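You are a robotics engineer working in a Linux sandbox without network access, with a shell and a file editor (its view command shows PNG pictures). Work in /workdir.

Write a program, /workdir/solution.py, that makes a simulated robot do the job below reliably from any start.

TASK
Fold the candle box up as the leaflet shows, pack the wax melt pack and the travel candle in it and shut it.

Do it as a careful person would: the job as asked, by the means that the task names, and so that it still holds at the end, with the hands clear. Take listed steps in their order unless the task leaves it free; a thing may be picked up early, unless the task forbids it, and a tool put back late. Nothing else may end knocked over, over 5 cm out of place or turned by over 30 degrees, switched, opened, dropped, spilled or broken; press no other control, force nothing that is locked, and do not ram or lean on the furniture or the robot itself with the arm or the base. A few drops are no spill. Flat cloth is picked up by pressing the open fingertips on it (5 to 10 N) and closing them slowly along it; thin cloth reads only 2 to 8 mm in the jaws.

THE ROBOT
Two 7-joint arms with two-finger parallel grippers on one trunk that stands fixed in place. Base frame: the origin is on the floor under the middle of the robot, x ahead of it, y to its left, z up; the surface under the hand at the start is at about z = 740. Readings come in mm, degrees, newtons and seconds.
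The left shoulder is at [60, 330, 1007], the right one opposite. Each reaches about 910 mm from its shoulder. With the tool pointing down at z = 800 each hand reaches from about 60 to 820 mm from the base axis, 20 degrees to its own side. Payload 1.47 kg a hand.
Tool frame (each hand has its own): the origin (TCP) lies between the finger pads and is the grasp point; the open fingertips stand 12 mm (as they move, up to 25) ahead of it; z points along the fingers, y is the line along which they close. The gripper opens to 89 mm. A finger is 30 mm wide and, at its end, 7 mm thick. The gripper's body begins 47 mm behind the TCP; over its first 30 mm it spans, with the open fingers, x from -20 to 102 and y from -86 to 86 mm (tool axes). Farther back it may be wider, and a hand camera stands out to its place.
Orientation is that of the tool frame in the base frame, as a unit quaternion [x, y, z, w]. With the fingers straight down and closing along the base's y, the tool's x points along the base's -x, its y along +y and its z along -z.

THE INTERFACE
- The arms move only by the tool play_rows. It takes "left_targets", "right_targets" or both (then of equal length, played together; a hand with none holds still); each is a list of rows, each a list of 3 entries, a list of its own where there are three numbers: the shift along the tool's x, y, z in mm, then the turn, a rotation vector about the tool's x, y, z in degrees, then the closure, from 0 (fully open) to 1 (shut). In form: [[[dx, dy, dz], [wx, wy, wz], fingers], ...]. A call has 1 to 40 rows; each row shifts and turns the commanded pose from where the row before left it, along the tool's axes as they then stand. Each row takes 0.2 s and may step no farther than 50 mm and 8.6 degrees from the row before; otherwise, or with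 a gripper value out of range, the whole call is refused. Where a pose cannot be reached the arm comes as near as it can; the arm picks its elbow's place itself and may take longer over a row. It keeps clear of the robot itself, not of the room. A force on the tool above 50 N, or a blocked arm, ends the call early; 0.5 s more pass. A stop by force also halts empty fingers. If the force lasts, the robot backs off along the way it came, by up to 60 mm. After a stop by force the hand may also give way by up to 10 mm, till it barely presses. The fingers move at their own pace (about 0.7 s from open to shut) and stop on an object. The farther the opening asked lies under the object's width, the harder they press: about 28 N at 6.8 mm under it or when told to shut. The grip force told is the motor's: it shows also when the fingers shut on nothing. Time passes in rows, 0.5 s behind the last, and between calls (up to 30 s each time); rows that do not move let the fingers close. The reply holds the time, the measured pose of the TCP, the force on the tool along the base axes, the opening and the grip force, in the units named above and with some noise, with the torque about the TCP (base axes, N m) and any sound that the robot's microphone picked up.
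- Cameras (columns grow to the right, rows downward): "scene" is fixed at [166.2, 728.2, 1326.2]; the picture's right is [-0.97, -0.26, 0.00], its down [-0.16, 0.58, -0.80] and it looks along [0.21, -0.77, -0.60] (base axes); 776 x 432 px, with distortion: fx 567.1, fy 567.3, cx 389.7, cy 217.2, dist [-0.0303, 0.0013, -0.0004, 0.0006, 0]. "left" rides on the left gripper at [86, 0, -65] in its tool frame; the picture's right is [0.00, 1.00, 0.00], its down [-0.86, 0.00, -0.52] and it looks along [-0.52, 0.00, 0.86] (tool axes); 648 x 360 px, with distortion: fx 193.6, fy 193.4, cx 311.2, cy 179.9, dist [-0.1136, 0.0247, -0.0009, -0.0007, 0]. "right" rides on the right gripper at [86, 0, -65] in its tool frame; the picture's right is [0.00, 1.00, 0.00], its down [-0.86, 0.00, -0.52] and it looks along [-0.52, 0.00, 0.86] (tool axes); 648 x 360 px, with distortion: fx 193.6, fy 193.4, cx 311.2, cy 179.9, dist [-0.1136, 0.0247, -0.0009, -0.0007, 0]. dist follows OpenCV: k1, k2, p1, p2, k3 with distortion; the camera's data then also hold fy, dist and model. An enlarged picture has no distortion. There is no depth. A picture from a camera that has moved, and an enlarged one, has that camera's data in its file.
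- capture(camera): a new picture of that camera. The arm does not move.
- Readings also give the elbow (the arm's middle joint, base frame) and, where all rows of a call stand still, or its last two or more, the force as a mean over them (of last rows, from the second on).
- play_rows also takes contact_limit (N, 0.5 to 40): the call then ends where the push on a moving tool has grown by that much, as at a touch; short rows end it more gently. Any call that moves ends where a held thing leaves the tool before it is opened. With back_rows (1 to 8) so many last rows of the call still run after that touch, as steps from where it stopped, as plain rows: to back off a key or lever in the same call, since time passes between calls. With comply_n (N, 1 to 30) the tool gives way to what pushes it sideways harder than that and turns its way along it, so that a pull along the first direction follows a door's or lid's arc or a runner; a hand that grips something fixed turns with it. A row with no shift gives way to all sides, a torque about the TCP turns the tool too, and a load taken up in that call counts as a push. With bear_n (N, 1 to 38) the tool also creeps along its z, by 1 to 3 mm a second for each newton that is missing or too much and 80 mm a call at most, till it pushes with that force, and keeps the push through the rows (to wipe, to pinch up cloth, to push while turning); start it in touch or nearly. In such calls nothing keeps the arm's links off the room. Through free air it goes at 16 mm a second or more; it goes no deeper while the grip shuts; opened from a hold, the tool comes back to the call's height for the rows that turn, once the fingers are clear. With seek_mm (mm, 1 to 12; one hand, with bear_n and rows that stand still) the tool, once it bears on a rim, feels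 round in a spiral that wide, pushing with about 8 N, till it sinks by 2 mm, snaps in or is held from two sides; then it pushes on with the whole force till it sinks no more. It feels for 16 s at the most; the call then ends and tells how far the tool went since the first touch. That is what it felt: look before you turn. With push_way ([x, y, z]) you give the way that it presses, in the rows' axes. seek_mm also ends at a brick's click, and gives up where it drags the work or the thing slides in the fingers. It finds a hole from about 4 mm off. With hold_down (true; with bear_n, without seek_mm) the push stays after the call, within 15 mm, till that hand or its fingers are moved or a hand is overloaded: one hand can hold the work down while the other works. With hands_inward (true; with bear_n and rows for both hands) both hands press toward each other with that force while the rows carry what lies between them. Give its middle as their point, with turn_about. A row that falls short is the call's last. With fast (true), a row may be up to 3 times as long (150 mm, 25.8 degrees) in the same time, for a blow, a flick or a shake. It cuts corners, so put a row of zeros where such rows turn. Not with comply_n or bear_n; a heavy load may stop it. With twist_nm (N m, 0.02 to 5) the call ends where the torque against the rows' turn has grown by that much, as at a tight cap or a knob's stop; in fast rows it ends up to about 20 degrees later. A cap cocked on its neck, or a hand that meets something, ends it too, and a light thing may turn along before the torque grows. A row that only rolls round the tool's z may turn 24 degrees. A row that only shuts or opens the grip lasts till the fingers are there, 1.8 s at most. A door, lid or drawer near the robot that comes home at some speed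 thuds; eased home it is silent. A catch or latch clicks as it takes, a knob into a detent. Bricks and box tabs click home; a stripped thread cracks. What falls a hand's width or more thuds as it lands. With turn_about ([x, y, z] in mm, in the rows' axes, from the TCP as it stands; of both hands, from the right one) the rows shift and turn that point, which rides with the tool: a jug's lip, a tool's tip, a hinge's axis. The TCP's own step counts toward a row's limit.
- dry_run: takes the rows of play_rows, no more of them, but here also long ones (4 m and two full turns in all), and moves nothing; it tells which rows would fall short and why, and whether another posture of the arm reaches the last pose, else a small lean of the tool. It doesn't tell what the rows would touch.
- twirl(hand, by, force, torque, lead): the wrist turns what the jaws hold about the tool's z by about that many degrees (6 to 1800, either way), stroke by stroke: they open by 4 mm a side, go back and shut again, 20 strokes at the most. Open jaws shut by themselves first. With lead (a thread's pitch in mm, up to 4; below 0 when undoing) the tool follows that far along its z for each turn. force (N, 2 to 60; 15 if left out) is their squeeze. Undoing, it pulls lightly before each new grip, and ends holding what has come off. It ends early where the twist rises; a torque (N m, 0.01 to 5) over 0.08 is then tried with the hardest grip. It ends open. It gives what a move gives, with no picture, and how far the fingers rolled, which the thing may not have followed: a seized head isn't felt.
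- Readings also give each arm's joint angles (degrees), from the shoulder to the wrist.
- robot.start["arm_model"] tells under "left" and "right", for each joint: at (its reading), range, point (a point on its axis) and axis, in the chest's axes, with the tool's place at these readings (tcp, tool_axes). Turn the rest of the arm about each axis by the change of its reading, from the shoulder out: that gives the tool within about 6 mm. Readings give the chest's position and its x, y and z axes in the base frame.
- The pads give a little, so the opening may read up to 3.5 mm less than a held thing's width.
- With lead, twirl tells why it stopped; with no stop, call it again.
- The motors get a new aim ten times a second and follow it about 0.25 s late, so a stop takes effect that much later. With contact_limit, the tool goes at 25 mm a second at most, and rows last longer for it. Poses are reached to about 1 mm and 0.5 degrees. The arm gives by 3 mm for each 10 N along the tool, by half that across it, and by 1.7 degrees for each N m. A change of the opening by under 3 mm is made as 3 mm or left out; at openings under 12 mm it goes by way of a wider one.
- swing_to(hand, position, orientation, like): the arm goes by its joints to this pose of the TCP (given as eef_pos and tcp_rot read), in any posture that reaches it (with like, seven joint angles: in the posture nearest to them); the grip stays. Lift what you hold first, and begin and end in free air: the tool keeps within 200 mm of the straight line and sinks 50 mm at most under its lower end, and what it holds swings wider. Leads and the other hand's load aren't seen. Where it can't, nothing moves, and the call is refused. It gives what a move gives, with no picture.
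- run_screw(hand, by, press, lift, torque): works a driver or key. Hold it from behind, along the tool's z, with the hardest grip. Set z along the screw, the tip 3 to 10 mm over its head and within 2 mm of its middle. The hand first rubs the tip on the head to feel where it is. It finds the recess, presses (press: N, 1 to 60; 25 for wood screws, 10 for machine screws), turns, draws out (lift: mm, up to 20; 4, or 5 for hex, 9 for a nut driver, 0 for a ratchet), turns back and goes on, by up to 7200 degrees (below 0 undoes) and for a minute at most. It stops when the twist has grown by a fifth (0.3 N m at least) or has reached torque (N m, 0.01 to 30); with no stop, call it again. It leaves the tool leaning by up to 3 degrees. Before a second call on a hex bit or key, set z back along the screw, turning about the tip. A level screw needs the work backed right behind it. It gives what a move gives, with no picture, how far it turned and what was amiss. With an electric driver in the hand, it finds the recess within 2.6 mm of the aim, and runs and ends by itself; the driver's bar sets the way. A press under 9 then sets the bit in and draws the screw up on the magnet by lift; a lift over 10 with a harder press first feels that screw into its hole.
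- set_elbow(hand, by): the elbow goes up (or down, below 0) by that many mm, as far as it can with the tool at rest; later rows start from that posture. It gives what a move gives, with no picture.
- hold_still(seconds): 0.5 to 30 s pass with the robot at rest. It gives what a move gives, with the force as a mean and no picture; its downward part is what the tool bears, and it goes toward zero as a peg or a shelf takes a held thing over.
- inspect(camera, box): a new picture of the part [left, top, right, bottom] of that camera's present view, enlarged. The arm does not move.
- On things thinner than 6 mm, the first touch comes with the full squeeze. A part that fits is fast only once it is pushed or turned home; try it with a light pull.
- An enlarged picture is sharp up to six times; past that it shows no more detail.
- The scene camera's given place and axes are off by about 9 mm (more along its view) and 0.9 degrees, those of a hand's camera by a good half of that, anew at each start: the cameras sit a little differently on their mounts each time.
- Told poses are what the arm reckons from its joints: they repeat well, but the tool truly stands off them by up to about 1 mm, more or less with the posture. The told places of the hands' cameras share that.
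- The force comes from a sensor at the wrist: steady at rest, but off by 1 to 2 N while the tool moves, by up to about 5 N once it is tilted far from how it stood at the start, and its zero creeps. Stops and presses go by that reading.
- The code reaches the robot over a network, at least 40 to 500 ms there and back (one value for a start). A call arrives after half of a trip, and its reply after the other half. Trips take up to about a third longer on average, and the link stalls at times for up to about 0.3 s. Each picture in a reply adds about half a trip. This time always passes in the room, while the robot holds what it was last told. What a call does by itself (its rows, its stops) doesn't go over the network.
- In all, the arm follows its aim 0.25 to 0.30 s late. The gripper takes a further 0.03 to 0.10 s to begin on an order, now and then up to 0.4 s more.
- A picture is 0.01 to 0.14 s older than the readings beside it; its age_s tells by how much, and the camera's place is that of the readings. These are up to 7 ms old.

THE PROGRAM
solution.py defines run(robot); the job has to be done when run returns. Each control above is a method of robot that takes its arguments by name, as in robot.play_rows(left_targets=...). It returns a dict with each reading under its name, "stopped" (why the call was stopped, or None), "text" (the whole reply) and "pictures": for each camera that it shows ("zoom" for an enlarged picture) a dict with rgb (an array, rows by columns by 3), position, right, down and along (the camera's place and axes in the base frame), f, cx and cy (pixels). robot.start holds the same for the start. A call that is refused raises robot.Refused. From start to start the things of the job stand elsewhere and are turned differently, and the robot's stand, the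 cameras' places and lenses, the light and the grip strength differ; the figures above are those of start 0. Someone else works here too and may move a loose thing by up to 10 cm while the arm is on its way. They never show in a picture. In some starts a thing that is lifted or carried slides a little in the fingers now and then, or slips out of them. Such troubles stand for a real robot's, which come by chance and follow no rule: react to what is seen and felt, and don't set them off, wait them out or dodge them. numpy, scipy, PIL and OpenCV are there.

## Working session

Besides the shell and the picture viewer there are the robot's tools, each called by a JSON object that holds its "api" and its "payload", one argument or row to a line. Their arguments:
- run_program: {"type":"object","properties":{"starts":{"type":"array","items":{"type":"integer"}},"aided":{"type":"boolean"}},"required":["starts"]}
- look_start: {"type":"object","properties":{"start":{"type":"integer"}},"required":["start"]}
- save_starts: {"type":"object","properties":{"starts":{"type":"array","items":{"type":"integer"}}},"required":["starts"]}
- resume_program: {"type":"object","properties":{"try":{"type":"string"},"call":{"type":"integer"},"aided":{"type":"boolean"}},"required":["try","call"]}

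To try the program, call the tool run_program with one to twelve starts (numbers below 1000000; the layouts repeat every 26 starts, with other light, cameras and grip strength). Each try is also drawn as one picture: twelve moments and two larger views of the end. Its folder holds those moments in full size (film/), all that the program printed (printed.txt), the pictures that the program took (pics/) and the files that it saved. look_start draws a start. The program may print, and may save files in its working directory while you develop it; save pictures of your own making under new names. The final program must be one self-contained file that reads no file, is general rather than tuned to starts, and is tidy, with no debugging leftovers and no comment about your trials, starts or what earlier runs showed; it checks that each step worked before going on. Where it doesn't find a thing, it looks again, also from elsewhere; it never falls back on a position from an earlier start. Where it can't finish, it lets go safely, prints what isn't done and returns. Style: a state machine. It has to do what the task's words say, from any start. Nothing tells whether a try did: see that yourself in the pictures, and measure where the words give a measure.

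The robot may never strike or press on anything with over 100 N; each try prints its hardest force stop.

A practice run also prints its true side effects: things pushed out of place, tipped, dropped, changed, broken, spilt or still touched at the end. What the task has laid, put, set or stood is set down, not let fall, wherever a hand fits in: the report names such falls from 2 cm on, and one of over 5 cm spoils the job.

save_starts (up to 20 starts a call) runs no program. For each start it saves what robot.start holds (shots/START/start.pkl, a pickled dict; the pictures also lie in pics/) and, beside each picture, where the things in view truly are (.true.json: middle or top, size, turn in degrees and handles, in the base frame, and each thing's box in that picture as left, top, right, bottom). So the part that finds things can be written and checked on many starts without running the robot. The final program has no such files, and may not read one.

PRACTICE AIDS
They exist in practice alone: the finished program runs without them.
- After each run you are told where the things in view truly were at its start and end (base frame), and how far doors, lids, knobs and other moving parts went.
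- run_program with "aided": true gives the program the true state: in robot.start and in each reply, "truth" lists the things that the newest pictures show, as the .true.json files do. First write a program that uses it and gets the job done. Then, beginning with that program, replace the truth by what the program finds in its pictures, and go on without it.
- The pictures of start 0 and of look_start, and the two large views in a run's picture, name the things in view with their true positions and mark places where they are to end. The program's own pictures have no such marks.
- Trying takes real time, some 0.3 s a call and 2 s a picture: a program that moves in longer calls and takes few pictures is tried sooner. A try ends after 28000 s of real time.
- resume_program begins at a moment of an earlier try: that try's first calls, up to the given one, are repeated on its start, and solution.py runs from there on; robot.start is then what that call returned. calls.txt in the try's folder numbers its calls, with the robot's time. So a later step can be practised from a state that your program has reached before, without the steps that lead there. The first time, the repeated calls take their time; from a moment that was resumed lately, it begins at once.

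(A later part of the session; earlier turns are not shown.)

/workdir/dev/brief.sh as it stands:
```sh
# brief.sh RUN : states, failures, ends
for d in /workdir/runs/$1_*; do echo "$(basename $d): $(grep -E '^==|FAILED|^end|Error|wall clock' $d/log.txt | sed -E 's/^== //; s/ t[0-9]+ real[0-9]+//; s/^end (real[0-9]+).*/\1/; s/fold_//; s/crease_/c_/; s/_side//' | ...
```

{"api": "run_program", "payload": {
  "starts": [0,8,2,25,15,4],
  "aided": true
}}

```text
start 0: the program ran to its end; ended at 674 s after 361 calls; force stops 0; side effects: none; picture: runs/061_start0/film.png
truly, at the start (base frame, mm): candle box middle [325.0, 135.0, 741.0], turned -172.0 degrees; wax melt pack middle [508.0, -74.0, 752.0], turned -130.0 degrees; candle box inside top [325.0, 134.0, 743.0], turned -172.0 degrees; travel candle middle [535.0, 172.0, 754.0], turned -81.0 degrees; candle box left lid wing middle [426.0, -17.0, 741.0], turned to 0.0 degrees (shut 90.0, open 0.0); candle box left back ear middle [424.0, 65.0, 741.0], turned to 0.0 degrees (shut 90.0, open 0.0); candle box lid middle [347.0, -25.0, 741.0], turned to -0.0 degrees (shut 90.0, open 0.0); candle box lid flap middle [358.0, -99.0, 741.0], turned to 0.0 degrees (shut 90.0, open 0.0); box leaflet middle [688.0, 72.0, 873.0], turned -91.0 degrees; candle box back wall middle [337.0, 52.0, 741.0], turned to -0.0 degrees (shut 90.0, open 0.0); candle box left side middle [413.0, 148.0, 741.0], turned to -0.0 degrees (shut 90.0, open 0.0); candle box right lid wing middle [270.0, -39.0, 741.0], turned to 0.0 degrees (shut 90.0, open 0.0); candle box left front ear middle [401.0, 232.0, 741.0], turned to -0.0 degrees (shut 90.0, open 0.0); candle box right back ear middle [249.0, 41.0, 741.0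], turned to 0.0 degrees (shut 90.0, open 0.0); candle box wall top middle [310.0, 241.0, 741.0], turned to 0.0 degrees (shut 90.0, open 0.0); candle box inner wall middle [307.0, 263.0, 741.0], turned to 0.0 degrees (shut 90.0, open 0.0)
truly, at the end (base frame, mm): candle box middle [456.0, 121.0, 741.0], turned -179.0 degrees; travel candle middle [425.0, 116.0, 757.0], turned -80.0 degrees; candle box wall top middle [455.0, 182.0, 781.0], turned to 77.9 degrees (shut 90.0, open 0.0); candle box lid flap middle [455.0, 173.0, 784.0], turned to 90.1 degrees (shut 90.0, open 0.0); candle box front wall middle [455.0, 186.0, 761.0], turned to 89.4 degrees (shut 90.0, open 0.0); candle box lid middle [456.0, 113.0, 790.0], turned to 84.8 degrees (shut 90.0, open 0.0); candle box left lid wing middle [521.0, 119.0, 776.0], turned to 86.2 degrees (shut 90.0, open 0.0); candle box right lid wing middle [390.0, 117.0, 776.0], turned to 86.6 degrees (shut 90.0, open 0.0); candle box left side middle [525.0, 122.0, 761.0], turned to 88.1 degrees (shut 90.0, open 0.0); candle box right side middle [386.0, 120.0, 761.0], turned to 89.0 degrees (shut 90.0, open 0.0); box leaflet middle [688.0, 72.0, 873.0], turned -91.0 degrees; candle box back wall middle [457.0, 56.0, 761.0], turned to 86.0 degrees (shut 90.0, open 0.0); yellow t-shirt middle [340.0, 436.0, 768.0], its own corners (two of the hem, then the upper outer ends) [[277.0, 454.0, 742.0], [306.0, 367.0, 742.0], [336.0, 340.0, 741.0], [296.0, 518.0, 741.0]], the middle of its top edge [440.0, 415.0, 742.0], 20% lying open; folded yellow t-shirt middle [620.0, 428.0, 771.0], turned -89.0 degrees; folded yellow t-shirt middle [630.0, 432.0, 750.0], turned -91.0 degrees; towel middle [369.0, -261.0, 759.0], its own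 corners [[276.0, -264.0, 741.0], [359.0, -305.0, 741.0], [493.0, -282.0, 741.0], [440.0, -256.0, 772.0]], 20% lying open
truly, parts that move: candle box left lid wing turns from 90 (shut) to 0 (open) degrees: 0 at the start, -0.4 to 95.1 on the way, 86.2 at the end; candle box left back ear turns from 90 (shut) to 0 (open) degrees: 0 at the start, 0 to 142 on the way, 89.1 at the end; candle box lid turns from 90 (shut) to 0 (open) degrees: -0 at the start, -0.8 to 85.4 on the way, 84.8 at the end; candle box lid flap turns from 90 (shut) to 0 (open) degrees: 0 at the start, 0 to 107.2 on the way, 90.1 at the end; candle box back wall turns from 90 (shut) to 0 (open) degrees: -0 at the start, -0.9 to 90.7 on the way, 86 at the end; candle box left side turns from 90 (shut) to 0 (open) degrees: -0 at the start, -0 to 123.7 on the way, 88.1 at the end; candle box right lid wing turns from 90 (shut) to 0 (open) degrees: 0 at the start, -0.2 to 100.3 on the way, 86.6 at the end; candle box left front ear turns from 90 (shut) to 0 (open) degrees: -0 at the start, -0 to 142 on the way, 89.5 at the end
fold_front_wall: stopped in row 1 (right hand): the arm was blocked (arm near the robot's body); the commanded pose is now the measured one.
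The right hand could not draw back fully: stopped in row 1 (right hand): the arm was blocked (forearm on the robot's body); the commanded pose is now the measured one.
check_front_wall: stopped in row 1 (right hand): the arm was blocked (hand on something outside); the commanded pose is now the measured one.
The right hand could not draw back fully: stopped in row 1 (right hand): the arm was blocked (hand on something outside); the commanded pose is now the measured one.
check_front_wall: stopped in row 1 (right hand): the arm was blocked (hand on something outside); the commanded pose is now the measured one.
The right hand could not draw back fully: stopped in row 1 (right hand): the arm was blocked (forearm on the robot's body); the commanded pose is now the measured one.
check_front_wall: stopped in row 1 (right hand): the arm was blocked (forearm on the robot's body); the commanded pose is now the measured one.
The right hand could not draw back fully: stopped in row 1 (right hand): the arm was blocked (forearm on the robot's body); the commanded pose is now the measured one.
check_front_wall: stopped in row 1 (right hand): the arm was blocked (forearm on the robot's body); the commanded pose is now the measured one.
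The right hand could not draw back fully: stopped in row 1 (right hand): the arm was blocked (forearm on the robot's body); the commanded pose is now the measured one.
Not done: raise lid and the steps after it.

start 8: the program ran to its end; ended at 765 s after 335 calls; force stops 0; side effects: none; picture: runs/061_start8/film.png
truly, at the start (base frame, mm): candle box middle [436.0, -4.0, 741.0], turned 170.0 degrees; wax melt pack middle [610.0, -216.0, 752.0], turned 137.0 degrees; candle box inside top [436.0, -6.0, 743.0], turned 170.0 degrees; travel candle middle [617.0, 73.0, 754.0], turned -82.0 degrees; candle box lid middle [407.0, -164.0, 741.0], turned to -0.0 degrees (shut 90.0, open 0.0); candle box lid flap middle [393.0, -237.0, 741.0], turned to 0.0 degrees (shut 90.0, open 0.0); candle box left lid wing middle [484.0, -181.0, 741.0], turned to 0.0 degrees (shut 90.0, open 0.0); candle box right lid wing middle [329.0, -152.0, 741.0], turned to 0.0 degrees (shut 90.0, open 0.0); candle box back wall middle [421.0, -87.0, 741.0], turned to -0.0 degrees (shut 90.0, open 0.0); candle box left back ear middle [508.0, -102.0, 741.0], turned to 0.0 degrees (shut 90.0, open 0.0); yellow t-shirt middle [440.0, 286.0, 768.0], its own corners (two of the hem, then the upper outer ends) [[377.0, 304.0, 742.0], [406.0, 217.0, 742.0], [436.0, 190.0, 741.0], [396.0, 368.0, 741.0]], the middle of its top edge [540.0, 265.0, 742.0], 20% lying open; candle box right back ear middle [334.0, -70.0, 741.0], turned to 0.0 degrees (shut 90.0, open 0.0); candle box inner wall middle [459.0, 123.0, 741.0], turned to 0.0 degrees (shut 90.0, open 0.0); candle box wall top middle [455.0, 101.0, 741.0], turned to 0.0 degrees (shut 90.0, open 0.0); candle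 box right front ear middle [364.0, 95.0, 741.0], turned to -0.0 degrees (shut 90.0, open 0.0); candle box front wall middle [451.0, 78.0, 741.0], turned to -0.0 degrees (shut 90.0, open 0.0)
truly, at the end (base frame, mm): candle box inside top [443.0, -27.0, 743.0], turned -179.0 degrees; candle box wall top middle [442.0, 36.0, 781.0], turned to 79.5 degrees (shut 90.0, open 0.0); candle box front wall middle [442.0, 39.0, 761.0], turned to 89.3 degrees (shut 90.0, open 0.0); candle box inner wall middle [442.0, 32.0, 762.0], turned to 99.3 degrees (shut 90.0, open 0.0); candle box lid flap middle [442.0, 28.0, 764.0], turned to 85.7 degrees (shut 90.0, open 0.0); candle box lid middle [444.0, -32.0, 780.0], turned to 93.7 degrees (shut 90.0, open 0.0); candle box left lid wing middle [509.0, -28.0, 765.0], turned to 86.9 degrees (shut 90.0, open 0.0); candle box right lid wing middle [378.0, -31.0, 765.0], turned to 86.9 degrees (shut 90.0, open 0.0); candle box left side middle [513.0, -24.0, 761.0], turned to 89.1 degrees (shut 90.0, open 0.0); candle box right side middle [374.0, -27.0, 761.0], turned to 89.1 degrees (shut 90.0, open 0.0); candle box back wall middle [445.0, -90.0, 761.0], turned to 87.0 degrees (shut 90.0, open 0.0); yellow t-shirt middle [440.0, 286.0, 768.0], its own corners (two of the hem, then the upper outer ends) [[377.0, 304.0, 742.0], [406.0, 217.0, 742.0], [436.0, 190.0, 741.0], [396.0, 368.0, 741.0]], the middle of its top edge [540.0, 265.0, 742.0], 20% lying open; box leaflet middle [777.0, -98.0, 873.0], turned -88.0 degrees; towel middle [469.0, -411.0, 759.0], its own corners [[376.0, -414.0, 741.0], [459.0, -455.0, 741.0], [593.0, -432.0, 741.0], [540.0, -406.0, 772.0]], 20% lying open; folded yellow t-shirt middle [720.0, 278.0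, 771.0], turned -89.0 degrees; folded yellow t-shirt middle [730.0, 282.0, 750.0], turned -91.0 degrees
truly, parts that move: candle box lid turns from 90 (shut) to 0 (open) degrees: -0 at the start, -0.2 to 93.9 on the way, 93.7 at the end; candle box lid flap turns from 90 (shut) to 0 (open) degrees: 0 at the start, 0 to 108.7 on the way, 85.7 at the end; candle box left lid wing turns from 90 (shut) to 0 (open) degrees: 0 at the start, -0.5 to 95.1 on the way, 86.9 at the end; candle box right lid wing turns from 90 (shut) to 0 (open) degrees: 0 at the start, 0 to 101.8 on the way, 86.9 at the end; candle box back wall turns from 90 (shut) to 0 (open) degrees: -0 at the start, -0.9 to 90.7 on the way, 87 at the end; candle box left back ear turns from 90 (shut) to 0 (open) degrees: 0 at the start, -0.2 to 141.7 on the way, 89.3 at the end; candle box right back ear turns from 90 (shut) to 0 (open) degrees: 0 at the start, 0 to 142.6 on the way, 89.3 at the end; candle box inner wall turns from 90 (shut) to 0 (open) degrees: 0 at the start, 0 to 122.2 on the way, 99.3 at the end
Not done: raise lid and the steps after it.

start 2: the program ran to its end; ended at 97 s after 65 calls; force stops 1, the hardest at 61 N; side effects: none; picture: runs/061_start2/film.png
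truly, at the start (base frame, mm): candle box middle [404.0, 38.0, 742.0], turned 15.0 degrees; wax melt pack middle [552.0, -231.0, 752.0], turned 91.0 degrees; candle box inside top [404.0, 40.0, 743.0], turned 15.0 degrees; travel candle middle [553.0, 74.0, 754.0], turned -53.0 degrees; candle box right lid wing middle [437.0, 218.0, 743.0], turned to -0.0 degrees (shut 90.0, open 0.0); candle box right back ear middle [468.0, 141.0, 742.0], turned to -0.0 degrees (shut 90.0, open 0.0); candle box lid middle [362.0, 195.0, 743.0], turned to 0.2 degrees (shut 90.0, open 0.0); candle box back wall middle [382.0, 119.0, 742.0], turned to 0.4 degrees (shut 90.0, open 0.0); yellow t-shirt middle [390.0, 336.0, 768.0], its own corners (two of the hem, then the upper outer ends) [[327.0, 354.0, 742.0], [356.0, 267.0, 741.0], [386.0, 240.0, 741.0], [346.0, 418.0, 741.0]], the middle of its top edge [490.0, 315.0, 742.0], 21% lying open; candle box right side middle [490.0, 61.0, 742.0], turned to -0.0 degrees (shut 90.0, open 0.0); candle box lid flap middle [343.0, 266.0, 744.0], turned to -0.0 degrees (shut 90.0, open 0.0); candle box left front ear middle [341.0, -67.0, 742.0], turned to 0.1 degrees (shut 90.0, open 0.0); candle box inner wall middle [438.0, -87.0, 742.0], turned to 0.0 degrees (shut 90.0, open 0.0); candle box wall top middle [432.0, -65.0, 742.0], turned to 0.0 degrees (shut 90.0, open 0.0); candle box front wall middle [426.0, -43.0, 742.0], turned to 0.1 degrees (shut 90.0, open 0.0); candle box left lid wing middle [285.0, 177.0, 743.0], turned to -0.0 degrees (shut 90.0, open 0.0)
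truly, at the end (base frame, mm): candle box middle [419.0, 58.0, 773.0], turned 25.0 degrees; wax melt pack middle [552.0, -231.0, 752.0], turned 91.0 degrees; candle box inside top [418.0, 60.0, 773.0], turned 25.0 degrees; travel candle middle [553.0, 74.0, 754.0], turned -53.0 degrees; yellow t-shirt middle [377.0, 337.0, 768.0], its own corners (two of the hem, then the upper outer ends) [[307.0, 296.0, 741.0], [354.0, 293.0, 768.0], [386.0, 273.0, 752.0], [339.0, 419.0, 741.0]], the middle of its top edge [480.0, 286.0, 744.0], 20% lying open; candle box right lid wing middle [425.0, 233.0, 746.0], turned to 0.0 degrees (shut 90.0, open 0.0); candle box lid middle [355.0, 197.0, 746.0], turned to -13.9 degrees (shut 90.0, open 0.0); candle box lid flap middle [324.0, 264.0, 747.0], turned to 16.7 degrees (shut 90.0, open 0.0); candle box right back ear middle [468.0, 163.0, 749.0], turned to 43.7 degrees (shut 90.0, open 0.0); candle box back wall middle [388.0, 126.0, 745.0], turned to 40.8 degrees (shut 90.0, open 0.0); candle box right side middle [500.0, 95.0, 773.0], turned to 0.6 degrees (shut 90.0, open 0.0); candle box left lid wing middle [282.0, 166.0, 746.0], turned to 0.1 degrees (shut 90.0, open 0.0); candle box left back ear middle [309.0, 87.0, 753.0], turned to 57.2 degrees (shut 90.0, open 0.0); candle box right front ear middle [530.0, 28.0, 815.0], turned to 0.1 degrees (shut 90.0, open 0.0); candle box front wall middle [451.0, -10.0, 809.0], turned to -16.1 degrees (shut 90.0, open 0.0); candle box left side middle [339.0, 21.0, 773.0], turned to 0.0 degrees (shut 90.0, open 0.0)
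truly, parts that move: candle box right lid wing turns from 90 (shut) to 0 (open) degrees: -0 at the start, -0 to 2.5 on the way, 0 at the end; candle box right back ear turns from 90 (shut) to 0 (open) degrees: -0 at the start, -0 to 45.4 on the way, 43.7 at the end; candle box lid turns from 90 (shut) to 0 (open) degrees: 0.2 at the start, -13.9 to 3.6 on the way, -13.9 at the end; candle box back wall turns from 90 (shut) to 0 (open) degrees: 0.4 at the start, -0.1 to 46.9 on the way, 40.8 at the end; candle box right side turns from 90 (shut) to 0 (open) degrees: -0 at the start, -0 to 0.6 on the way, 0.6 at the end; candle box lid flap turns from 90 (shut) to 0 (open) degrees: -0 at the start, -0 to 51.8 on the way, 16.7 at the end; candle box left front ear turns from 90 (shut) to 0 (open) degrees: 0.1 at the start, 0.1 to 0.1 on the way, 0.1 at the end; candle box inner wall turns from 90 (shut) to 0 (open) degrees: 0 at the start, 0 to 0 on the way, 0 at the end
free_blank: stopped in row 4 (right hand): the force on the tool passed its limit at 61 N (the readings are from after the stop); the commanded pose is now the measured one.
The box is folded, packed and shut.

start 25: the program ran to its end; ended at 56 s after 29 calls; force stops 1, the hardest at 50 N; side effects: none; picture: runs/061_start25/film.png
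truly, at the start (base frame, mm): candle box middle [381.0, 40.0, 742.0], turned 19.0 degrees; wax melt pack middle [552.0, -136.0, 752.0], turned -45.0 degrees; candle box inside top [381.0, 42.0, 743.0], turned 19.0 degrees; travel candle middle [567.0, 142.0, 754.0], turned -103.0 degrees; yellow t-shirt middle [390.0, 336.0, 768.0], its own corners (two of the hem, then the upper outer ends) [[327.0, 354.0, 742.0], [356.0, 266.0, 742.0], [385.0, 240.0, 741.0], [346.0, 418.0, 741.0]], the middle of its top edge [490.0, 315.0, 742.0], 20% lying open; candle box right lid wing middle [401.0, 222.0, 743.0], turned to 0.0 degrees (shut 90.0, open 0.0); candle box right back ear middle [437.0, 148.0, 742.0], turned to -0.0 degrees (shut 90.0, open 0.0); candle box inner wall middle [424.0, -82.0, 742.0], turned to 0.0 degrees (shut 90.0, open 0.0); candle box wall top middle [416.0, -60.0, 742.0], turned to 0.0 degrees (shut 90.0, open 0.0); candle box lid middle [328.0, 193.0, 743.0], turned to 0.2 degrees (shut 90.0, open 0.0); towel middle [419.0, -361.0, 759.0], its own corners [[326.0, -364.0, 741.0], [409.0, -405.0, 741.0], [543.0, -382.0, 741.0], [490.0, -356.0, 772.0]], 20% lying open; candle box front wall middle [409.0, -39.0, 742.0], turned to 0.0 degrees (shut 90.0, open 0.0); candle box lid flap middle [303.0, 263.0, 744.0], turned to -0.0 degrees (shut 90.0, open 0.0); candle box left front ear middle [326.0, -69.0, 742.0], turned to 0.1 degrees (shut 90.0, open 0.0); candle box back wall middle [354.0, 119.0, 742.0], turned to 0.4 degrees (shut 90.0, open 0.0); candle box right side middle [465.0, 69.0, 742.0], turned to -0.0 degrees (shut 90.0, open 0.0)
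truly, at the end (base frame, mm): candle box middle [393.0, 44.0, 750.0], turned 20.0 degrees; wax melt pack middle [552.0, -136.0, 752.0], turned -45.0 degrees; candle box inside top [392.0, 46.0, 751.0], turned 20.0 degrees; travel candle middle [567.0, 142.0, 754.0], turned -103.0 degrees; yellow t-shirt middle [386.0, 337.0, 766.0], its own corners (two of the hem, then the upper outer ends) [[322.0, 357.0, 742.0], [363.0, 265.0, 752.0], [395.0, 245.0, 741.0], [346.0, 420.0, 741.0]], the middle of its top edge [489.0, 314.0, 742.0], 20% lying open; candle box right lid wing middle [409.0, 225.0, 747.0], turned to 1.0 degrees (shut 90.0, open 0.0); candle box lid middle [336.0, 195.0, 747.0], turned to 0.2 degrees (shut 90.0, open 0.0); candle box lid flap middle [310.0, 264.0, 751.0], turned to 0.8 degrees (shut 90.0, open 0.0); candle box right back ear middle [447.0, 151.0, 747.0], turned to 19.3 degrees (shut 90.0, open 0.0); candle box back wall middle [364.0, 122.0, 742.0], turned to 10.7 degrees (shut 90.0, open 0.0); candle box left lid wing middle [261.0, 170.0, 747.0], turned to 0.9 degrees (shut 90.0, open 0.0); candle box right side middle [476.0, 75.0, 750.0], turned to 0.8 degrees (shut 90.0, open 0.0); candle box left back ear middle [281.0, 90.0, 747.0], turned to 19.3 degrees (shut 90.0, open 0.0); candle box left side middle [310.0, 13.0, 750.0], turned to 0.5 degrees (shut 90.0, open 0.0); candle box front wall middle [422.0, -34.0, 762.0], turned to 0.3 degrees (shut 90.0, open 0.0); candle box right front ear middle [505.0, -4.0, 762.0], turned to -0.4 degrees (shut 90.0, open 0.0)
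truly, parts that move: candle box right lid wing turns from 90 (shut) to 0 (open) degrees: 0 at the start, 0 to 3.7 on the way, 1 at the end; candle box right back ear turns from 90 (shut) to 0 (open) degrees: -0 at the start, -0 to 19.3 on the way, 19.3 at the end; candle box inner wall turns from 90 (shut) to 0 (open) degrees: 0 at the start, 0 to 0 on the way, 0 at the end; candle box wall top turns from 90 (shut) to 0 (open) degrees: 0 at the start, 0 to 0 on the way, 0 at the end; candle box lid turns from 90 (shut) to 0 (open) degrees: 0.2 at the start, -0.4 to 0.7 on the way, 0.2 at the end; candle box front wall turns from 90 (shut) to 0 (open) degrees: 0 at the start, 0 to 0.3 on the way, 0.3 at the end; candle box lid flap turns from 90 (shut) to 0 (open) degrees: -0 at the start, -0 to 1.8 on the way, 0.8 at the end; candle box left front ear turns from 90 (shut) to 0 (open) degrees: 0.1 at the start, 0.1 to 0.1 on the way, 0.1 at the end
free_blank: stopped in row 1 (right hand): the force on the tool passed its limit at 50 N (the readings are from after the stop); the commanded pose is now the measured one.
The box is folded, packed and shut.

start 15: the program ran to its end; ended at 97 s after 55 calls; force stops 0; side effects: none; picture: runs/061_start15/film.png
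truly, at the start (base frame, mm): candle box middle [452.0, 96.0, 742.0], turned 164.0 degrees; wax melt pack middle [588.0, -181.0, 752.0], turned -165.0 degrees; candle box inside top [451.0, 95.0, 744.0], turned 164.0 degrees; travel candle middle [629.0, 148.0, 754.0], turned -57.0 degrees; candle box lid flap middle [387.0, -131.0, 742.0], turned to 0.0 degrees (shut 90.0, open 0.0); candle box left lid wing middle [482.0, -84.0, 742.0], turned to 0.0 degrees (shut 90.0, open 0.0); candle box lid middle [407.0, -59.0, 742.0], turned to 0.2 degrees (shut 90.0, open 0.0); candle box right lid wing middle [331.0, -40.0, 742.0], turned to -0.0 degrees (shut 90.0, open 0.0); candle box left back ear middle [514.0, -8.0, 742.0], turned to 0.2 degrees (shut 90.0, open 0.0); candle box back wall middle [429.0, 16.0, 742.0], turned to 0.2 degrees (shut 90.0, open 0.0); yellow t-shirt middle [440.0, 336.0, 768.0], its own corners (two of the hem, then the upper outer ends) [[377.0, 354.0, 742.0], [406.0, 267.0, 742.0], [436.0, 240.0, 741.0], [396.0, 418.0, 741.0]], the middle of its top edge [540.0, 315.0, 742.0], 21% lying open; candle box right back ear middle [344.0, 41.0, 742.0], turned to 0.0 degrees (shut 90.0, open 0.0); towel middle [469.0, -361.0, 759.0], its own corners [[375.0, -364.0, 741.0], [459.0, -405.0, 741.0], [593.0, -382.0, 741.0], [540.0, -356.0, 772.0]], 20% lying open; candle box inner wall middle [488.0, 221.0, 743.0], turned to 0.0 degrees (shut 90.0, open 0.0); candle box wall top middle [481.0, 199.0, 743.0], turned to 0.0 degrees (shut 90.0, open 0.0); candle box left side middle [537.0, 72.0, 742.0], turned to -0.0 degrees (shut 90.0, open 0.0)
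truly, at the end (base frame, mm): candle box middle [466.0, 102.0, 742.0], turned 171.0 degrees; wax melt pack middle [588.0, -181.0, 752.0], turned -165.0 degrees; candle box inside top [465.0, 100.0, 743.0], turned 171.0 degrees; travel candle middle [629.0, 148.0, 754.0], turned -57.0 degrees; candle box right front ear middle [392.0, 199.0, 742.0], turned to 0.1 degrees (shut 90.0, open 0.0); candle box front wall middle [479.0, 184.0, 742.0], turned to -0.1 degrees (shut 90.0, open 0.0); candle box wall top middle [482.0, 207.0, 743.0], turned to 17.2 degrees (shut 90.0, open 0.0); candle box right side middle [378.0, 116.0, 742.0], turned to 1.1 degrees (shut 90.0, open 0.0); candle box inner wall middle [486.0, 228.0, 749.0], turned to -0.3 degrees (shut 90.0, open 0.0); yellow t-shirt middle [444.0, 335.0, 768.0], its own corners (two of the hem, then the upper outer ends) [[376.0, 352.0, 742.0], [427.0, 268.0, 751.0], [442.0, 228.0, 765.0], [396.0, 418.0, 741.0]], the middle of its top edge [542.0, 314.0, 742.0], 21% lying open; candle box left front ear middle [566.0, 172.0, 742.0], turned to 0.1 degrees (shut 90.0, open 0.0); candle box right back ear middle [365.0, 34.0, 742.0], turned to 0.3 degrees (shut 90.0, open 0.0); candle box left side middle [553.0, 88.0, 742.0], turned to 0.0 degrees (shut 90.0, open 0.0); candle box back wall middle [452.0, 19.0, 742.0], turned to 0.0 degrees (shut 90.0, open 0.0); candle box left back ear middle [540.0, 6.0, 742.0], turned to 0.3 degrees (shut 90.0, open 0.0); candle box right lid wing middle [362.0, -49.0, 742.0], turned to 0.0 degrees (shut 90.0, open 0.0)
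truly, parts that move: candle box lid flap turns from 90 (shut) to 0 (open) degrees: 0 at the start, 0 to 0 on the way, 0 at the end; candle box left lid wing turns from 90 (shut) to 0 (open) degrees: 0 at the start, 0 to 0 on the way, 0 at the end; candle box lid turns from 90 (shut) to 0 (open) degrees: 0.2 at the start, 0.2 to 0.2 on the way, 0.2 at the end; candle box right lid wing turns from 90 (shut) to 0 (open) degrees: -0 at the start, -0 to -0 on the way, 0 at the end; candle box left back ear turns from 90 (shut) to 0 (open) degrees: 0.2 at the start, 0.2 to 0.3 on the way, 0.3 at the end; candle box back wall turns from 90 (shut) to 0 (open) degrees: 0.2 at the start, -0 to 0.3 on the way, 0 at the end; candle box right back ear turns from 90 (shut) to 0 (open) degrees: 0 at the start, 0 to 0.3 on the way, 0.3 at the end; candle box inner wall turns from 90 (shut) to 0 (open) degrees: 0 at the start, -0.3 to 12.2 on the way, -0.3 at the end
The box is folded, packed and shut.

start 4: the program ran to its end; ended at 48 s after 25 calls; force stops 1, the hardest at 75 N; side effects: none; picture: runs/061_start4/film.png
truly, at the start (base frame, mm): candle box middle [486.0, 121.0, 742.0], turned -2.0 degrees; wax melt pack middle [605.0, -100.0, 752.0], turned 6.0 degrees; candle box inside top [486.0, 123.0, 743.0], turned -2.0 degrees; travel candle middle [623.0, 176.0, 754.0], turned -58.0 degrees; candle box left lid wing middle [412.0, 288.0, 743.0], turned to 0.0 degrees (shut 90.0, open 0.0); candle box left back ear middle [400.0, 207.0, 742.0], turned to -0.0 degrees (shut 90.0, open 0.0); yellow t-shirt middle [440.0, 436.0, 768.0], its own corners (two of the hem, then the upper outer ends) [[377.0, 454.0, 742.0], [406.0, 367.0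, 742.0], [435.0, 340.0, 741.0], [396.0, 518.0, 741.0]], the middle of its top edge [540.0, 415.0, 742.0], 20% lying open; candle box lid middle [491.0, 283.0, 743.0], turned to 0.2 degrees (shut 90.0, open 0.0); candle box inner wall middle [481.0, -8.0, 742.0], turned to 0.0 degrees (shut 90.0, open 0.0); candle box left front ear middle [394.0, 39.0, 742.0], turned to 0.0 degrees (shut 90.0, open 0.0); towel middle [469.0, -261.0, 759.0], its own corners [[376.0, -264.0, 741.0], [459.0, -305.0, 741.0], [593.0, -282.0, 741.0], [540.0, -256.0, 772.0]], 20% lying open; candle box back wall middle [488.0, 205.0, 742.0], turned to 0.4 degrees (shut 90.0, open 0.0); candle box lid flap middle [493.0, 357.0, 744.0], turned to -0.0 degrees (shut 90.0, open 0.0); candle box wall top middle [482.0, 15.0, 742.0], turned to 0.0 degrees (shut 90.0, open 0.0); candle box left side middle [397.0, 124.0, 742.0], turned to -0.0 degrees (shut 90.0, open 0.0); candle box front wall middle [483.0, 37.0, 742.0], turned to 0.1 degrees (shut 90.0, open 0.0)
truly, at the end (base frame, mm): candle box middle [606.0, 188.0, 770.0], turned 29.0 degrees; wax melt pack middle [605.0, -100.0, 752.0], turned 6.0 degrees; candle box inside top [605.0, 190.0, 771.0], turned 29.0 degrees; travel candle middle [671.0, 198.0, 754.0], turned -124.0 degrees; candle box left lid wing middle [465.0, 280.0, 754.0], turned to -1.0 degrees (shut 90.0, open 0.0); yellow t-shirt middle [441.0, 437.0, 766.0], its own corners (two of the hem, then the upper outer ends) [[376.0, 453.0, 742.0], [417.0, 367.0, 742.0], [455.0, 339.0, 750.0], [394.0, 519.0, 741.0]], the middle of its top edge [544.0, 424.0, 742.0], 20% lying open; candle box lid middle [535.0, 316.0, 755.0], turned to -48.9 degrees (shut 90.0, open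 0.0); candle box lid flap middle [499.0, 380.0, 744.0], turned to 7.4 degrees (shut 90.0, open 0.0); candle box left back ear middle [493.0, 210.0, 754.0], turned to 56.7 degrees (shut 90.0, open 0.0); candle box back wall middle [570.0, 252.0, 754.0], turned to 64.1 degrees (shut 90.0, open 0.0); candle box left side middle [528.0, 145.0, 769.0], turned to 0.8 degrees (shut 90.0, open 0.0); candle box right lid wing middle [602.0, 357.0, 756.0], turned to 1.4 degrees (shut 90.0, open 0.0); candle box right back ear middle [646.0, 299.0, 747.0], turned to 32.1 degrees (shut 90.0, open 0.0); candle box front wall middle [643.0, 122.0, 805.0], turned to -3.8 degrees (shut 90.0, open 0.0); candle box left front ear middle [566.0, 78.0, 785.0], turned to -52.2 degrees (shut 90.0, open 0.0); candle box right side middle [683.0, 232.0, 771.0], turned to -0.0 degrees (shut 90.0, open 0.0)
truly, parts that move: candle box left lid wing turns from 90 (shut) to 0 (open) degrees: 0 at the start, -1 to 0 on the way, -1 at the end; candle box left back ear turns from 90 (shut) to 0 (open) degrees: -0 at the start, -0 to 111.4 on the way, 56.7 at the end; candle box lid turns from 90 (shut) to 0 (open) degrees: 0.2 at the start, -128.4 to 0.8 on the way, -48.9 at the end; candle box inner wall turns from 90 (shut) to 0 (open) degrees: 0 at the start, 0 to 0 on the way, 0 at the end; candle box left front ear turns from 90 (shut) to 0 (open) degrees: 0 at the start, -52.2 to 0.2 on the way, -52.2 at the end; candle box back wall turns from 90 (shut) to 0 (open) degrees: 0.4 at the start, -0 to 125.4 on the way, 64.1 at the end; candle box lid flap turns from 90 (shut) to 0 (open) degrees: -0 at the start, -1 to 15.4 on the way, 7.4 at the end; candle box wall top turns from 90 (shut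) to 0 (open) degrees: 0 at the start, 0 to 0 on the way, 0 at the end
free_blank: stopped in row 7 (right hand): the force on the tool passed its limit at 75 N (the readings are from after the stop); the commanded pose is now the measured one.
The box is folded, packed and shut.
```

```bash
cd /workdir; sh dev/brief.sh 061; for s in 2 25 4 15; do echo "--- $s"; grep -A70 "== free_blank" runs/061_start$s/log.txt | sed -n '6,52p' | sed -E 's/ L[0-9]+//' | cut -c1-150; done
```

```text
061_start0: wall clock 11:27:19 survey #0  c_near #8  near #30  c_far #47  far #71  front_ears #88  back_ears #110  front_wall #132  FAILED stopped in row 1 (right hand): the arm was blocked (arm near the robot's body); the commanded pose is now the measured one check_front_wall #173  FAILED stopped in row 1 (right hand): the arm was blocked (hand on something outside); the commanded pose is now the measured one check_front_wall #180  FAILED stopped in row 1 (right hand): the arm was blocked (hand on something outside); the commanded pose is now the measured one check_front_wall #184  FAILED stopped in row 1 (right hand): the arm was blocked (forearm on the robot's body); the commanded pose is now the measured one check_front_wall #188  FAILED stopped in row 1 (right hand): the arm was blocked (forearm on the robot's body); the commanded pose is now the measured one check_front_wall #192  c_lid #198
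061_start15: wall clock 11:27:19 survey #0  free_blank #8 [438 250 740] real1700 
061_start2: wall clock 11:27:18 survey #0  free_blank #8 [382 252 740] FAILED stopped in row 4 (right hand): the force on the tool passed its limit at 61 N (the readings are from after the stop); the commanded pose is now the measured one real1778 
061_start25: wall clock 11:27:20 survey #0  free_blank #8 [374 263 740] FAILED stopped in row 1 (right hand): the force on the tool passed its limit at 50 N (the readings are from after the stop); the commanded pose is now the measured one real730 
061_start4: wall clock 11:27:37 survey #0  free_blank #8 [458 354 740] FAILED stopped in row 7 (right hand): the force on the tool passed its limit at 75 N (the readings are from after the stop); the commanded pose is now the measured one real629 
061_start8: wall clock 11:27:34 survey #0  c_near #8  near #28  c_far #47  far #71  front_ears #88  back_ears #111  front_wall #131  check_front_wall #167  c_lid #174  pack_wax #206  pack_candle #227  tuck_wings #248  check_lid #274  tuck_flap #278  check_lid #291  press_lid #295  check_lid #301  raise_lid #305  check_lid #316  raise_lid #320  check_lid #331  real1697 
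--- 2
#13 t29 K 
 loc3 0.90 [-1.3 -0.2 0.1] 
#16 t31 K box[2 0 1 0 0] 
#17 t34 K K[-0.3 -0.3 -2.8]@[-35 211 10] -shirt[391 334 764] box[2 0 2 0 1] stopped in row 10 (left hand): the force on the tool changed by as much as
#18 t37 K K[0.4 -0.4 -3.2]@[-34 212 10] w8.4 -shirt[387 331 764] box[3 -4 2 4 1] 
#19 t38 K w8.4 -shirt[386 336 765] box[3 4 2 5 1] 
#20 t40 F w8.4 box[3 4 1 5 0] 
#21 t41 Fbear F[-1.1 1.3 -6.8]@[-35 180 6] K[0.5 -0.2 3.3]@[-33 219 15] w8.4 FL=2 box[2 4 1 5 0] 
#22 t44 Fbear F[-6.7 6 -30.5]@[-38 183 4] w8.1 box[-2 7 1 5 0] 
#23 t45 K F[-6.6 5.7 -30.2]@[-38 183 4] K[-0.1 -0.3 4 ]@[-33 223 22] w8.1 FL=8 box[-2 7 1 5 0] 
#24 t46 K F[-6.4 5.5 -30.3]@[-38 183 4] K[0.1 -0.5 5.3]@[-33 223 24] w8.1 FL=10 box[-2 7 1 5 0] 
#25 t47 K F[-6.4 5.5 -30.3]@[-38 183 4] K[0.1 -0.5 6.6]@[-33 224 26] w8.1 FL=13 box[-1 8 1 5 0] 
#26 t48 K F[-6 5.1 -30 ]@[-38 183 4] K[1.3 -1.8 6.5]@[-34 225 30] w8.1 FL=19 box[-1 8 1 5 0] 
#27 t49 K F[-6.1 5.3 -30 ]@[-38 183 4] K[1.4 -1.6 6.9]@[-33 225 32] w8.1 FL=25 box[-1 8 1 5 0] 
#28 t50 K F[-6.2 5.3 -30.2]@[-38 183 4] K[1.3 -2 6.6]@[-33 226 35] w8.1 FL=31 box[-1 8 1 5 0] 
#29 t51 K F[-6.4 5.6 -30.6]@[-38 183 4] K[1 -2.1 5.7]@[-33 226 39] w8.1 FL=38 -shirt[386 339 769] box[-1 8 1 5 0] 
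#30 t52 K F[-5.9 5.1 -30.2]@[-38 183 4] K[0.6 -1.8 5.3]@[-33 227 42] w8.1 FL=52 box[-1 8 1 5 0] 
#31 t53 K F[-5.6 4.8 -29.7]@[-38 183 4] w7.5 FL=23 box[-1 8 1 5 0] 
#32 t54 K F[-5.6 4.9 -29.8]@[-38 183 4] w7.5 box[-1 8 1 5 0] 
#33 t55 K F[-5.4 4.7 -29.5]@[-38 183 4] w7.5 -shirt[386 339 773] box[-1 8 1 5 0] 
#34 t56 K F[-5.4 4.7 -29.5]@[-38 183 4] K[0.5 1.4 3 ]@[-32 230 63] w7.5 box[-2 7 1 5 0] 
#35 t57 K F[-5.2 4.4 -29.6]@[-38 184 4] K[0.4 2 4.3]@[-33 230 66] w7.5 box[-2 7 1 5 0] 
#36 t58 K F[-4 3.4 -28.9]@[-38 184 4] K[0.8 2.2 5.2]@[-33 230 68] w7.5 box[-3 8 1 5 0] 
#37 t59 K F[-4.5 3.5 -29.1]@[-39 184 4] K[1.1 3 7.2]@[-33 230 71] w7.5 -shirt[386 339 777] box[-3 8 1 5 0] 
#38 t60 K F[-3.9 2.8 -28.8]@[-39 184 4] K[1.6 3.3 8.3]@[-32 231 73] w7.5 box[-3 8 1 5 0] 
#39 t61 K F[-3.7 2.3 -28.6]@[-39 185 4] K[1.4 4.1 9.3]@[-33 231 76] w7.5 box[-3 8 1 5 0] 
#40 t62 K F[-3.2 1.3 -28.1]@[-39 185 4] K[1.7 4.4 11.2]@[-33 231 78] w7.5 RW=2 box[-3 9 1 5 0] 
#41 t63 K F[-2.8 0.6 -27.9]@[-39 185 4] K[2 4.4 13 ]@[-32 232 80] w7.5 box[-3 9 1 5 0] 
#42 t64 K F[-2.6 0.1 -29 ]@[-39 186 4] K[2.2 4.5 14.5]@[-31 232 82] w7.5 -shirt[385 339 781] box[-4 10 1 5 0] 
#43 t65 K F[-2.3 -0.3 -28.5]@[-39 186 4] K[1.5 5.5 15.9]@[-32 233 85] w7.5 box[-3 10 1 5 0] 
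#44 t66 K F[-2.3 -0.8 -28.6]@[-39 187 4] K[1.9 5.8 17.8]@[-31 233 87] w7.5 box[-3 11 1 5 0] 
#45 t67 K F[-2.1 -1.3 -28.4]@[-39 187 4] K[1.8 5.8 18.6]@[-32 233 89] w7.5 box[-3 11 1 5 0] 
#46 t69 K F[-3.8 -3.4 -28.8]@[-36 190 4] K[6.5 5.3 18.6]@[-8 233 90] w7.5 -shirt[373 335 784] box[-6 14 1 7 0] 
#47 t70 K F[-3.6 -4.1 -28.6]@[-37 190 4] K[1.2 7.8 17.7]@[-30 247 90] w7.5 -shirt[380 342 781] box[-6 14 1 7 0] 
#48 t72 K F[0.4 -5.2 -28.2]@[-41 189 5] K[-3.1 4.1 17.9]@[-53 235 93] w7.5 LID=2 -shirt[388 339 782] box[-7 13 1 6 0] 
#49 t74 K F[-0.4 -4.2 -29.5]@[-40 189 5] K[1.8 4.3 18.9]@[-31 234 94] w7.5 -shirt[382 337 783] box[-7 13 1 6 0] 
#50 t75 K F[-4.7 -3.6 -32.3]@[-37 191 6] K[7.2 4.4 20.7]@[-9 234 95] w7.5 -shirt[371 334 785] box[-10 15 1 8 0] 
#51 t77 K F[-3.8 -4.3 -30.1]@[-36 191 6] K[1.1 7.3 19.4]@[-31 247 95] w7.5 -shirt[377 340 782] box[-10 15 1 8 0] 
#52 t79 K F[0.4 -5.2 -28.3]@[-40 190 5] K[-3.3 3.7 17.2]@[-54 234 94] w7.5 -shirt[385 338 782] box[-9 14 1 6 0] 
#53 t80 K F[-0.2 -4.4 -28.8]@[-40 190 5] K[1.8 3.6 16.9]@[-32 234 95] w7.5 -shirt[379 336 783] box[-9 14 1 7 0] 
#54 t82 K F[-0.9 -3.8 -30.5]@[-40 190 6] K[2.1 4 19.6]@[-32 235 97] w7.5 box[-9 14 1 7 0] 
#55 t83 K F[-4.6 -3.5 -32.7]@[-37 191 7] K[6.8 3.9 20.8]@[-9 235 98] w7.5 LID=4 -shirt[370 333 785] box[-12 15 1 8 0] 
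#56 t85 K F[-3.5 -4.6 -29.6]@[-37 191 7] K[1 6.6 18.5]@[-31 248 98] w7.5 -shirt[375 339 783] box[-12 15 1 8 0] 
#57 t87 K F[-0.2 -4.6 -28.4]@[-41 190 7] K[-3.6 3.5 17.1]@[-55 235 97] w7.5 -shirt[384 337 783] box[-11 13 1 7 0] 
#58 t88 K F[-0.6 -3.9 -28.7]@[-41 190 6] K[1.7 3.5 17.5]@[-32 235 98] w7.5 -shirt[378 335 783] box[-11 13 1 7 0] 
#59 t89 K F[-2.3 4.8 -15.7]@[-43 183 3] w1.7 RW=0 LID=0 RBE=45 BW=47 FL=17 LBE=59 FW=-16 -shirt[376 338 769] box[-17 33 47 10 47] the right forearm le
FAILED stopped in row 4 (right hand): the force on the tool passed its limit at 61 N (the readings are from after the stop); the commanded pose is now
--- 25
#13 t31 K 
 loc3 0.85 [-0.3 -1.1 0.3] 
#16 t33 K 
#17 t36 K K[-0.2 -0.3 -3.3]@[-69 211 13] -shirt[390 334 762] stopped in row 10 (left hand): the force on the tool changed by as much as was asked; the
#18 t39 K K[0.2 -1.1 -4.2]@[-68 211 14] w9.5 box[5 1 1 -3 0] 
#19 t40 K w8.8 -shirt[386 336 764] box[5 6 1 -3 0] 
#20 t42 F w8.8 box[5 6 1 -3 0] 
#21 t44 Fbear F[-2 2.1 -7.5]@[-50 180 6] w8.8 box[3 8 1 -3 0] 
#22 t47 Fbear F[-7 6.1 -29.7]@[-53 183 4] w8.8 RW=4 FL=2 box[0 10 1 -3 0] 
#23 t47 K F[-0.1 1 -3.5]@[-57 185 6] w8.8 RW=1 RBE=19 BW=11 LBE=19 box[-12 4 13 0 11] stopped in row 1 (right hand): the force on the tool passed its 
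FAILED stopped in row 1 (right hand): the force on the tool passed its limit at 50 N (the readings are from after the stop); the commanded pose is now
#24 t49 K F[0.5 0.5 -3.8]@[-57 186 7] box[-12 4 14 0 11] 
#25 t50 K F[0.4 0.4 -4.1]@[-57 186 7] box[-12 4 13 0 11] 
#26 t52 K F[0.3 0.3 -3.8]@[-57 186 7] box[-12 4 13 0 11] 
#27 t53 F F[0.1 0.4 -3.7]@[-57 186 7] box[-12 4 13 0 11] 
#28 t54 F box[-12 0 9 0 8] 
#29 t56 F box[-12 0 9 0 8] 
STILL SNAGGED
end real730 11:39:30 edge 248.0 -36.0 {'RW': 1, 'FL': 2, 'RBE': 19, 'BW': 11, 'LBE': 19}
--- 4
#14 t29 K F[0.4 -1.8 -1 ]@[35 150 111] K[-0.4 0 -2.5]@[37 229 9] -shirt[439 433 764] stopped in row 10 (left hand): the force on the tool changed by a
#15 t33 K F[0.5 -1.8 -1.3]@[35 150 111] K[-0.9 0.3 -3.3]@[38 231 9] w6.5 box[0 -2 1 -4 0] 
#16 t34 K F[0.7 -1.7 -1.3]@[35 150 111] w6.5 -shirt[442 437 766] box[1 5 1 -4 0] 
#17 t36 F F[0.6 -1.7 -1.5]@[35 199 11] w6.5 box[1 5 1 -4 0] 
#18 t37 Fbear F[-0.5 -1.1 -6.1]@[35 199 6] K[0.6 0.4 2.1]@[38 238 15] w6.5 FL=4 box[0 5 1 -4 0] 
#19 t39 Fbear F[0.8 -2.5 -9.3]@[25 206 14] w2.8 w6.5 FL=15 LID=-128 LBE=111 BW=125 RBE=30 LFE=-45 FW=-4 candle[671 198 754] box[-97 111 17 31 14] hear
FAILED stopped in row 7 (right hand): the force on the tool passed its limit at 75 N (the readings are from after the stop); the commanded pose is now
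#20 t41 K F[1.2 -2.3 -4.3]@[25 206 11] FL=11 LID=-53 LBE=57 BW=68 RBE=32 LFE=-52 box[-116 74 29 30 26] 
#21 t42 K F[0.9 -2.3 -3.9]@[25 206 11] LID=-51 BW=66 box[-117 74 29 30 27] 
#22 t44 K F[1.1 -2.4 -4.2]@[25 206 10] LID=-48 BW=64 box[-117 73 29 30 27] 
#23 t45 F F[1 -2.2 -4.1]@[25 206 10] box[-117 73 29 30 27] 
#24 t46 F F[0.9 -1.8 -1.1]@[27 180 45] FL=7 box[-118 71 29 31 26] 
#25 t48 F F[0.7 -1.9 -1.6]@[26 181 158] box[-118 71 29 31 26] 
STILL SNAGGED
end real629 11:38:06 edge 300.0 60.0 {'FL': 7, 'LID': -48, 'LBE': 57, 'BW': 64, 'RBE': 32, 'LFE': -52, 'FW': -4}
--- 15
 loc3 0.92 [-0.8 1.7 0.1] 
#15 t32 F 
#16 t35 F F[-1.1 -0 -3.9]@[55 -145 10] stopped in row 10 (left hand): the force on the tool changed by as much as was asked; the commanded pose now li
#17 t44 F F[-0.3 0.1 -3.4]@[58 -145 10] w8.0 -shirt[441 332 765] box[-2 -1 1 -1 1] 
#18 t45 F w7.6 -shirt[441 336 766] box[0 -7 1 0 1] 
#19 t47 K w7.6 box[0 -7 1 0 1] 
#20 t49 Kbear w7.6 K[-2.1 -2.9 -8 ]@[49 -112 5] WT=3 box[0 -8 1 -1 0] 
#21 t51 Kbear w7.6 K[-5.8 -11.5 -30.8]@[48 -114 4] box[-1 -10 1 -1 0] 
#22 t53 F w7.6 K[-5.8 -11.5 -30.7]@[48 -115 4] IW=2 box[-1 -10 1 -1 0] 
#23 t54 F w7.6 K[-5.8 -11.3 -30.8]@[48 -115 4] box[-1 -10 1 -1 0] 
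#24 t56 F F[0.4 -0.6 1.8]@[59 -158 35] w7.6 K[-5.8 -11.1 -30.5]@[48 -115 4] WT=6 IW=4 box[-1 -10 1 -1 0] 
#25 t57 F F[0.7 -1 2.6]@[59 -159 41] w8.0 K[-5.3 -10.4 -30.8]@[48 -115 4] WT=9 IW=7 box[-1 -10 1 -1 0] 
#26 t58 F F[0.9 -1.3 3.3]@[58 -160 46] w8.0 K[-5 -9.7 -30.3]@[48 -116 4] WT=12 IW=9 -shirt[441 339 770] box[-1 -10 1 0 0] 
#27 t60 F F[1 -1.4 3.8]@[58 -160 49] w8.0 K[-4.9 -9.6 -29.7]@[48 -116 4] box[-2 -11 1 0 0] 
#28 t61 F F[0.6 -1.4 3.3]@[59 -161 52] w7.6 K[-5.1 -9.3 -30.1]@[48 -116 4] box[-2 -11 1 0 0] 
#29 t62 F F[0.7 -1 3.4]@[59 -161 56] w7.6 K[-4.9 -9.2 -30 ]@[48 -116 4] box[-2 -11 1 0 0] 
#30 t64 F F[0.6 -1 3.4]@[58 -162 59] w4.8 K[-4.8 -9.1 -29.8]@[48 -116 4] box[-2 -11 1 0 0] 
#31 t65 F F[0.6 -1.4 4.2]@[58 -162 62] w4.8 K[-5 -8.7 -29.7]@[48 -116 4] WT=14 IW=11 box[-2 -11 1 0 0] 
#32 t66 F F[1.1 -1.6 4.7]@[58 -162 64] w4.8 K[-4.8 -8.6 -29.4]@[48 -116 4] WT=16 box[-2 -11 1 0 0] 
#33 t67 F F[1.6 -2.1 5.5]@[59 -162 68] w4.8 K[-4.5 -7.9 -29.4]@[47 -116 4] WT=20 box[-2 -11 1 0 0] 
#34 t68 F F[1.7 -2.7 6.4]@[59 -162 70] w4.8 K[-4.2 -6.8 -28.9]@[47 -117 4] WT=23 -shirt[442 338 774] box[-1 -12 1 0 0] 
#35 t69 F F[2.1 -3.3 7.2]@[59 -162 72] w4.8 K[-3.5 -4.9 -28 ]@[47 -117 3] WT=26 box[-2 -13 1 0 0] 
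#36 t71 F F[2.4 -4.2 8.6]@[59 -163 74] w4.8 K[-3.4 -4.5 -29 ]@[47 -118 4] WT=28 box[-2 -14 1 0 0] 
#37 t72 F F[2.9 -4.9 10.1]@[59 -162 77] w4.8 K[-3.1 -3.1 -28.1]@[48 -119 4] WT=30 box[-2 -15 1 0 0] 
#38 t73 F F[3.1 -5.5 11.4]@[60 -163 79] w4.8 K[-2.9 -1.9 -28.4]@[48 -120 4] WT=32 box[-2 -16 1 0 0] 
#39 t74 F F[3.6 -5.9 12.9]@[61 -163 81] w4.8 K[-3.2 -0.6 -28.3]@[48 -121 4] WT=34 box[-2 -17 1 1 0] 
#40 t75 F F[4 -6.7 14.3]@[61 -163 83] w4.8 K[-3.4 1.1 -28.4]@[49 -122 4] WT=35 box[-3 -19 1 1 0] 
#41 t76 F F[3.7 -7.1 16.2]@[61 -163 85] w4.8 K[-3.7 2.5 -27.9]@[49 -123 4] WT=37 -shirt[441 338 778] box[-4 -21 1 2 0] 
#42 t78 F F[4.2 -7.8 17.4]@[61 -163 87] w4.8 K[-3.7 3.5 -28.1]@[50 -124 4] WT=39 box[-5 -23 1 3 0] 
#43 t80 F w4.8 K[-5.4 5.3 -29.2]@[52 -125 4] WT=17 IW=-0 -shirt[435 341 781] box[-7 -29 1 6 0] 
#44 t82 F w4.8 K[-5.6 5.4 -29.2]@[52 -125 4] -shirt[443 343 780] box[-7 -29 1 6 0] 
#45 t83 F w4.8 K[-5.6 5.1 -29.3]@[52 -125 4] -shirt[450 334 781] box[-7 -29 1 6 0] 
#46 t85 F w4.8 K[-5.8 5.1 -29.5]@[52 -125 4] -shirt[443 336 780] box[-7 -29 1 6 0] 
#47 t87 F w4.8 K[-5.6 4.8 -29.6]@[52 -125 4] box[-7 -29 1 6 0] 
#48 t88 F w4.8 K[-5.5 5.2 -29.6]@[52 -125 4] -shirt[443 336 784] box[-7 -29 1 6 0] 
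#49 t89 F w4.8 K[-5.8 5.4 -29.1]@[52 -125 4] box[-7 -29 1 6 0] 
#50 t91 F w4.8 K[-5.5 5.1 -29.4]@[52 -125 4] -shirt[444 337 789] box[-7 -29 1 6 0] 
#51 t93 F K[-5.8 4.8 -29.7]@[52 -125 4] -shirt[444 335 768] box[-8 -29 1 6 0] 
#52 t95 K box[-11 -11 1 7 0] 
#53 t96 K box[-11 -11 1 7 0] 
 loc4 0.69 [-0.5 -0.1 -1.2] 
STILL SNAGGED
end real1700 11:55:39 edge 300.0 -34.0 {'WT': 17, 'IW': 0}
```

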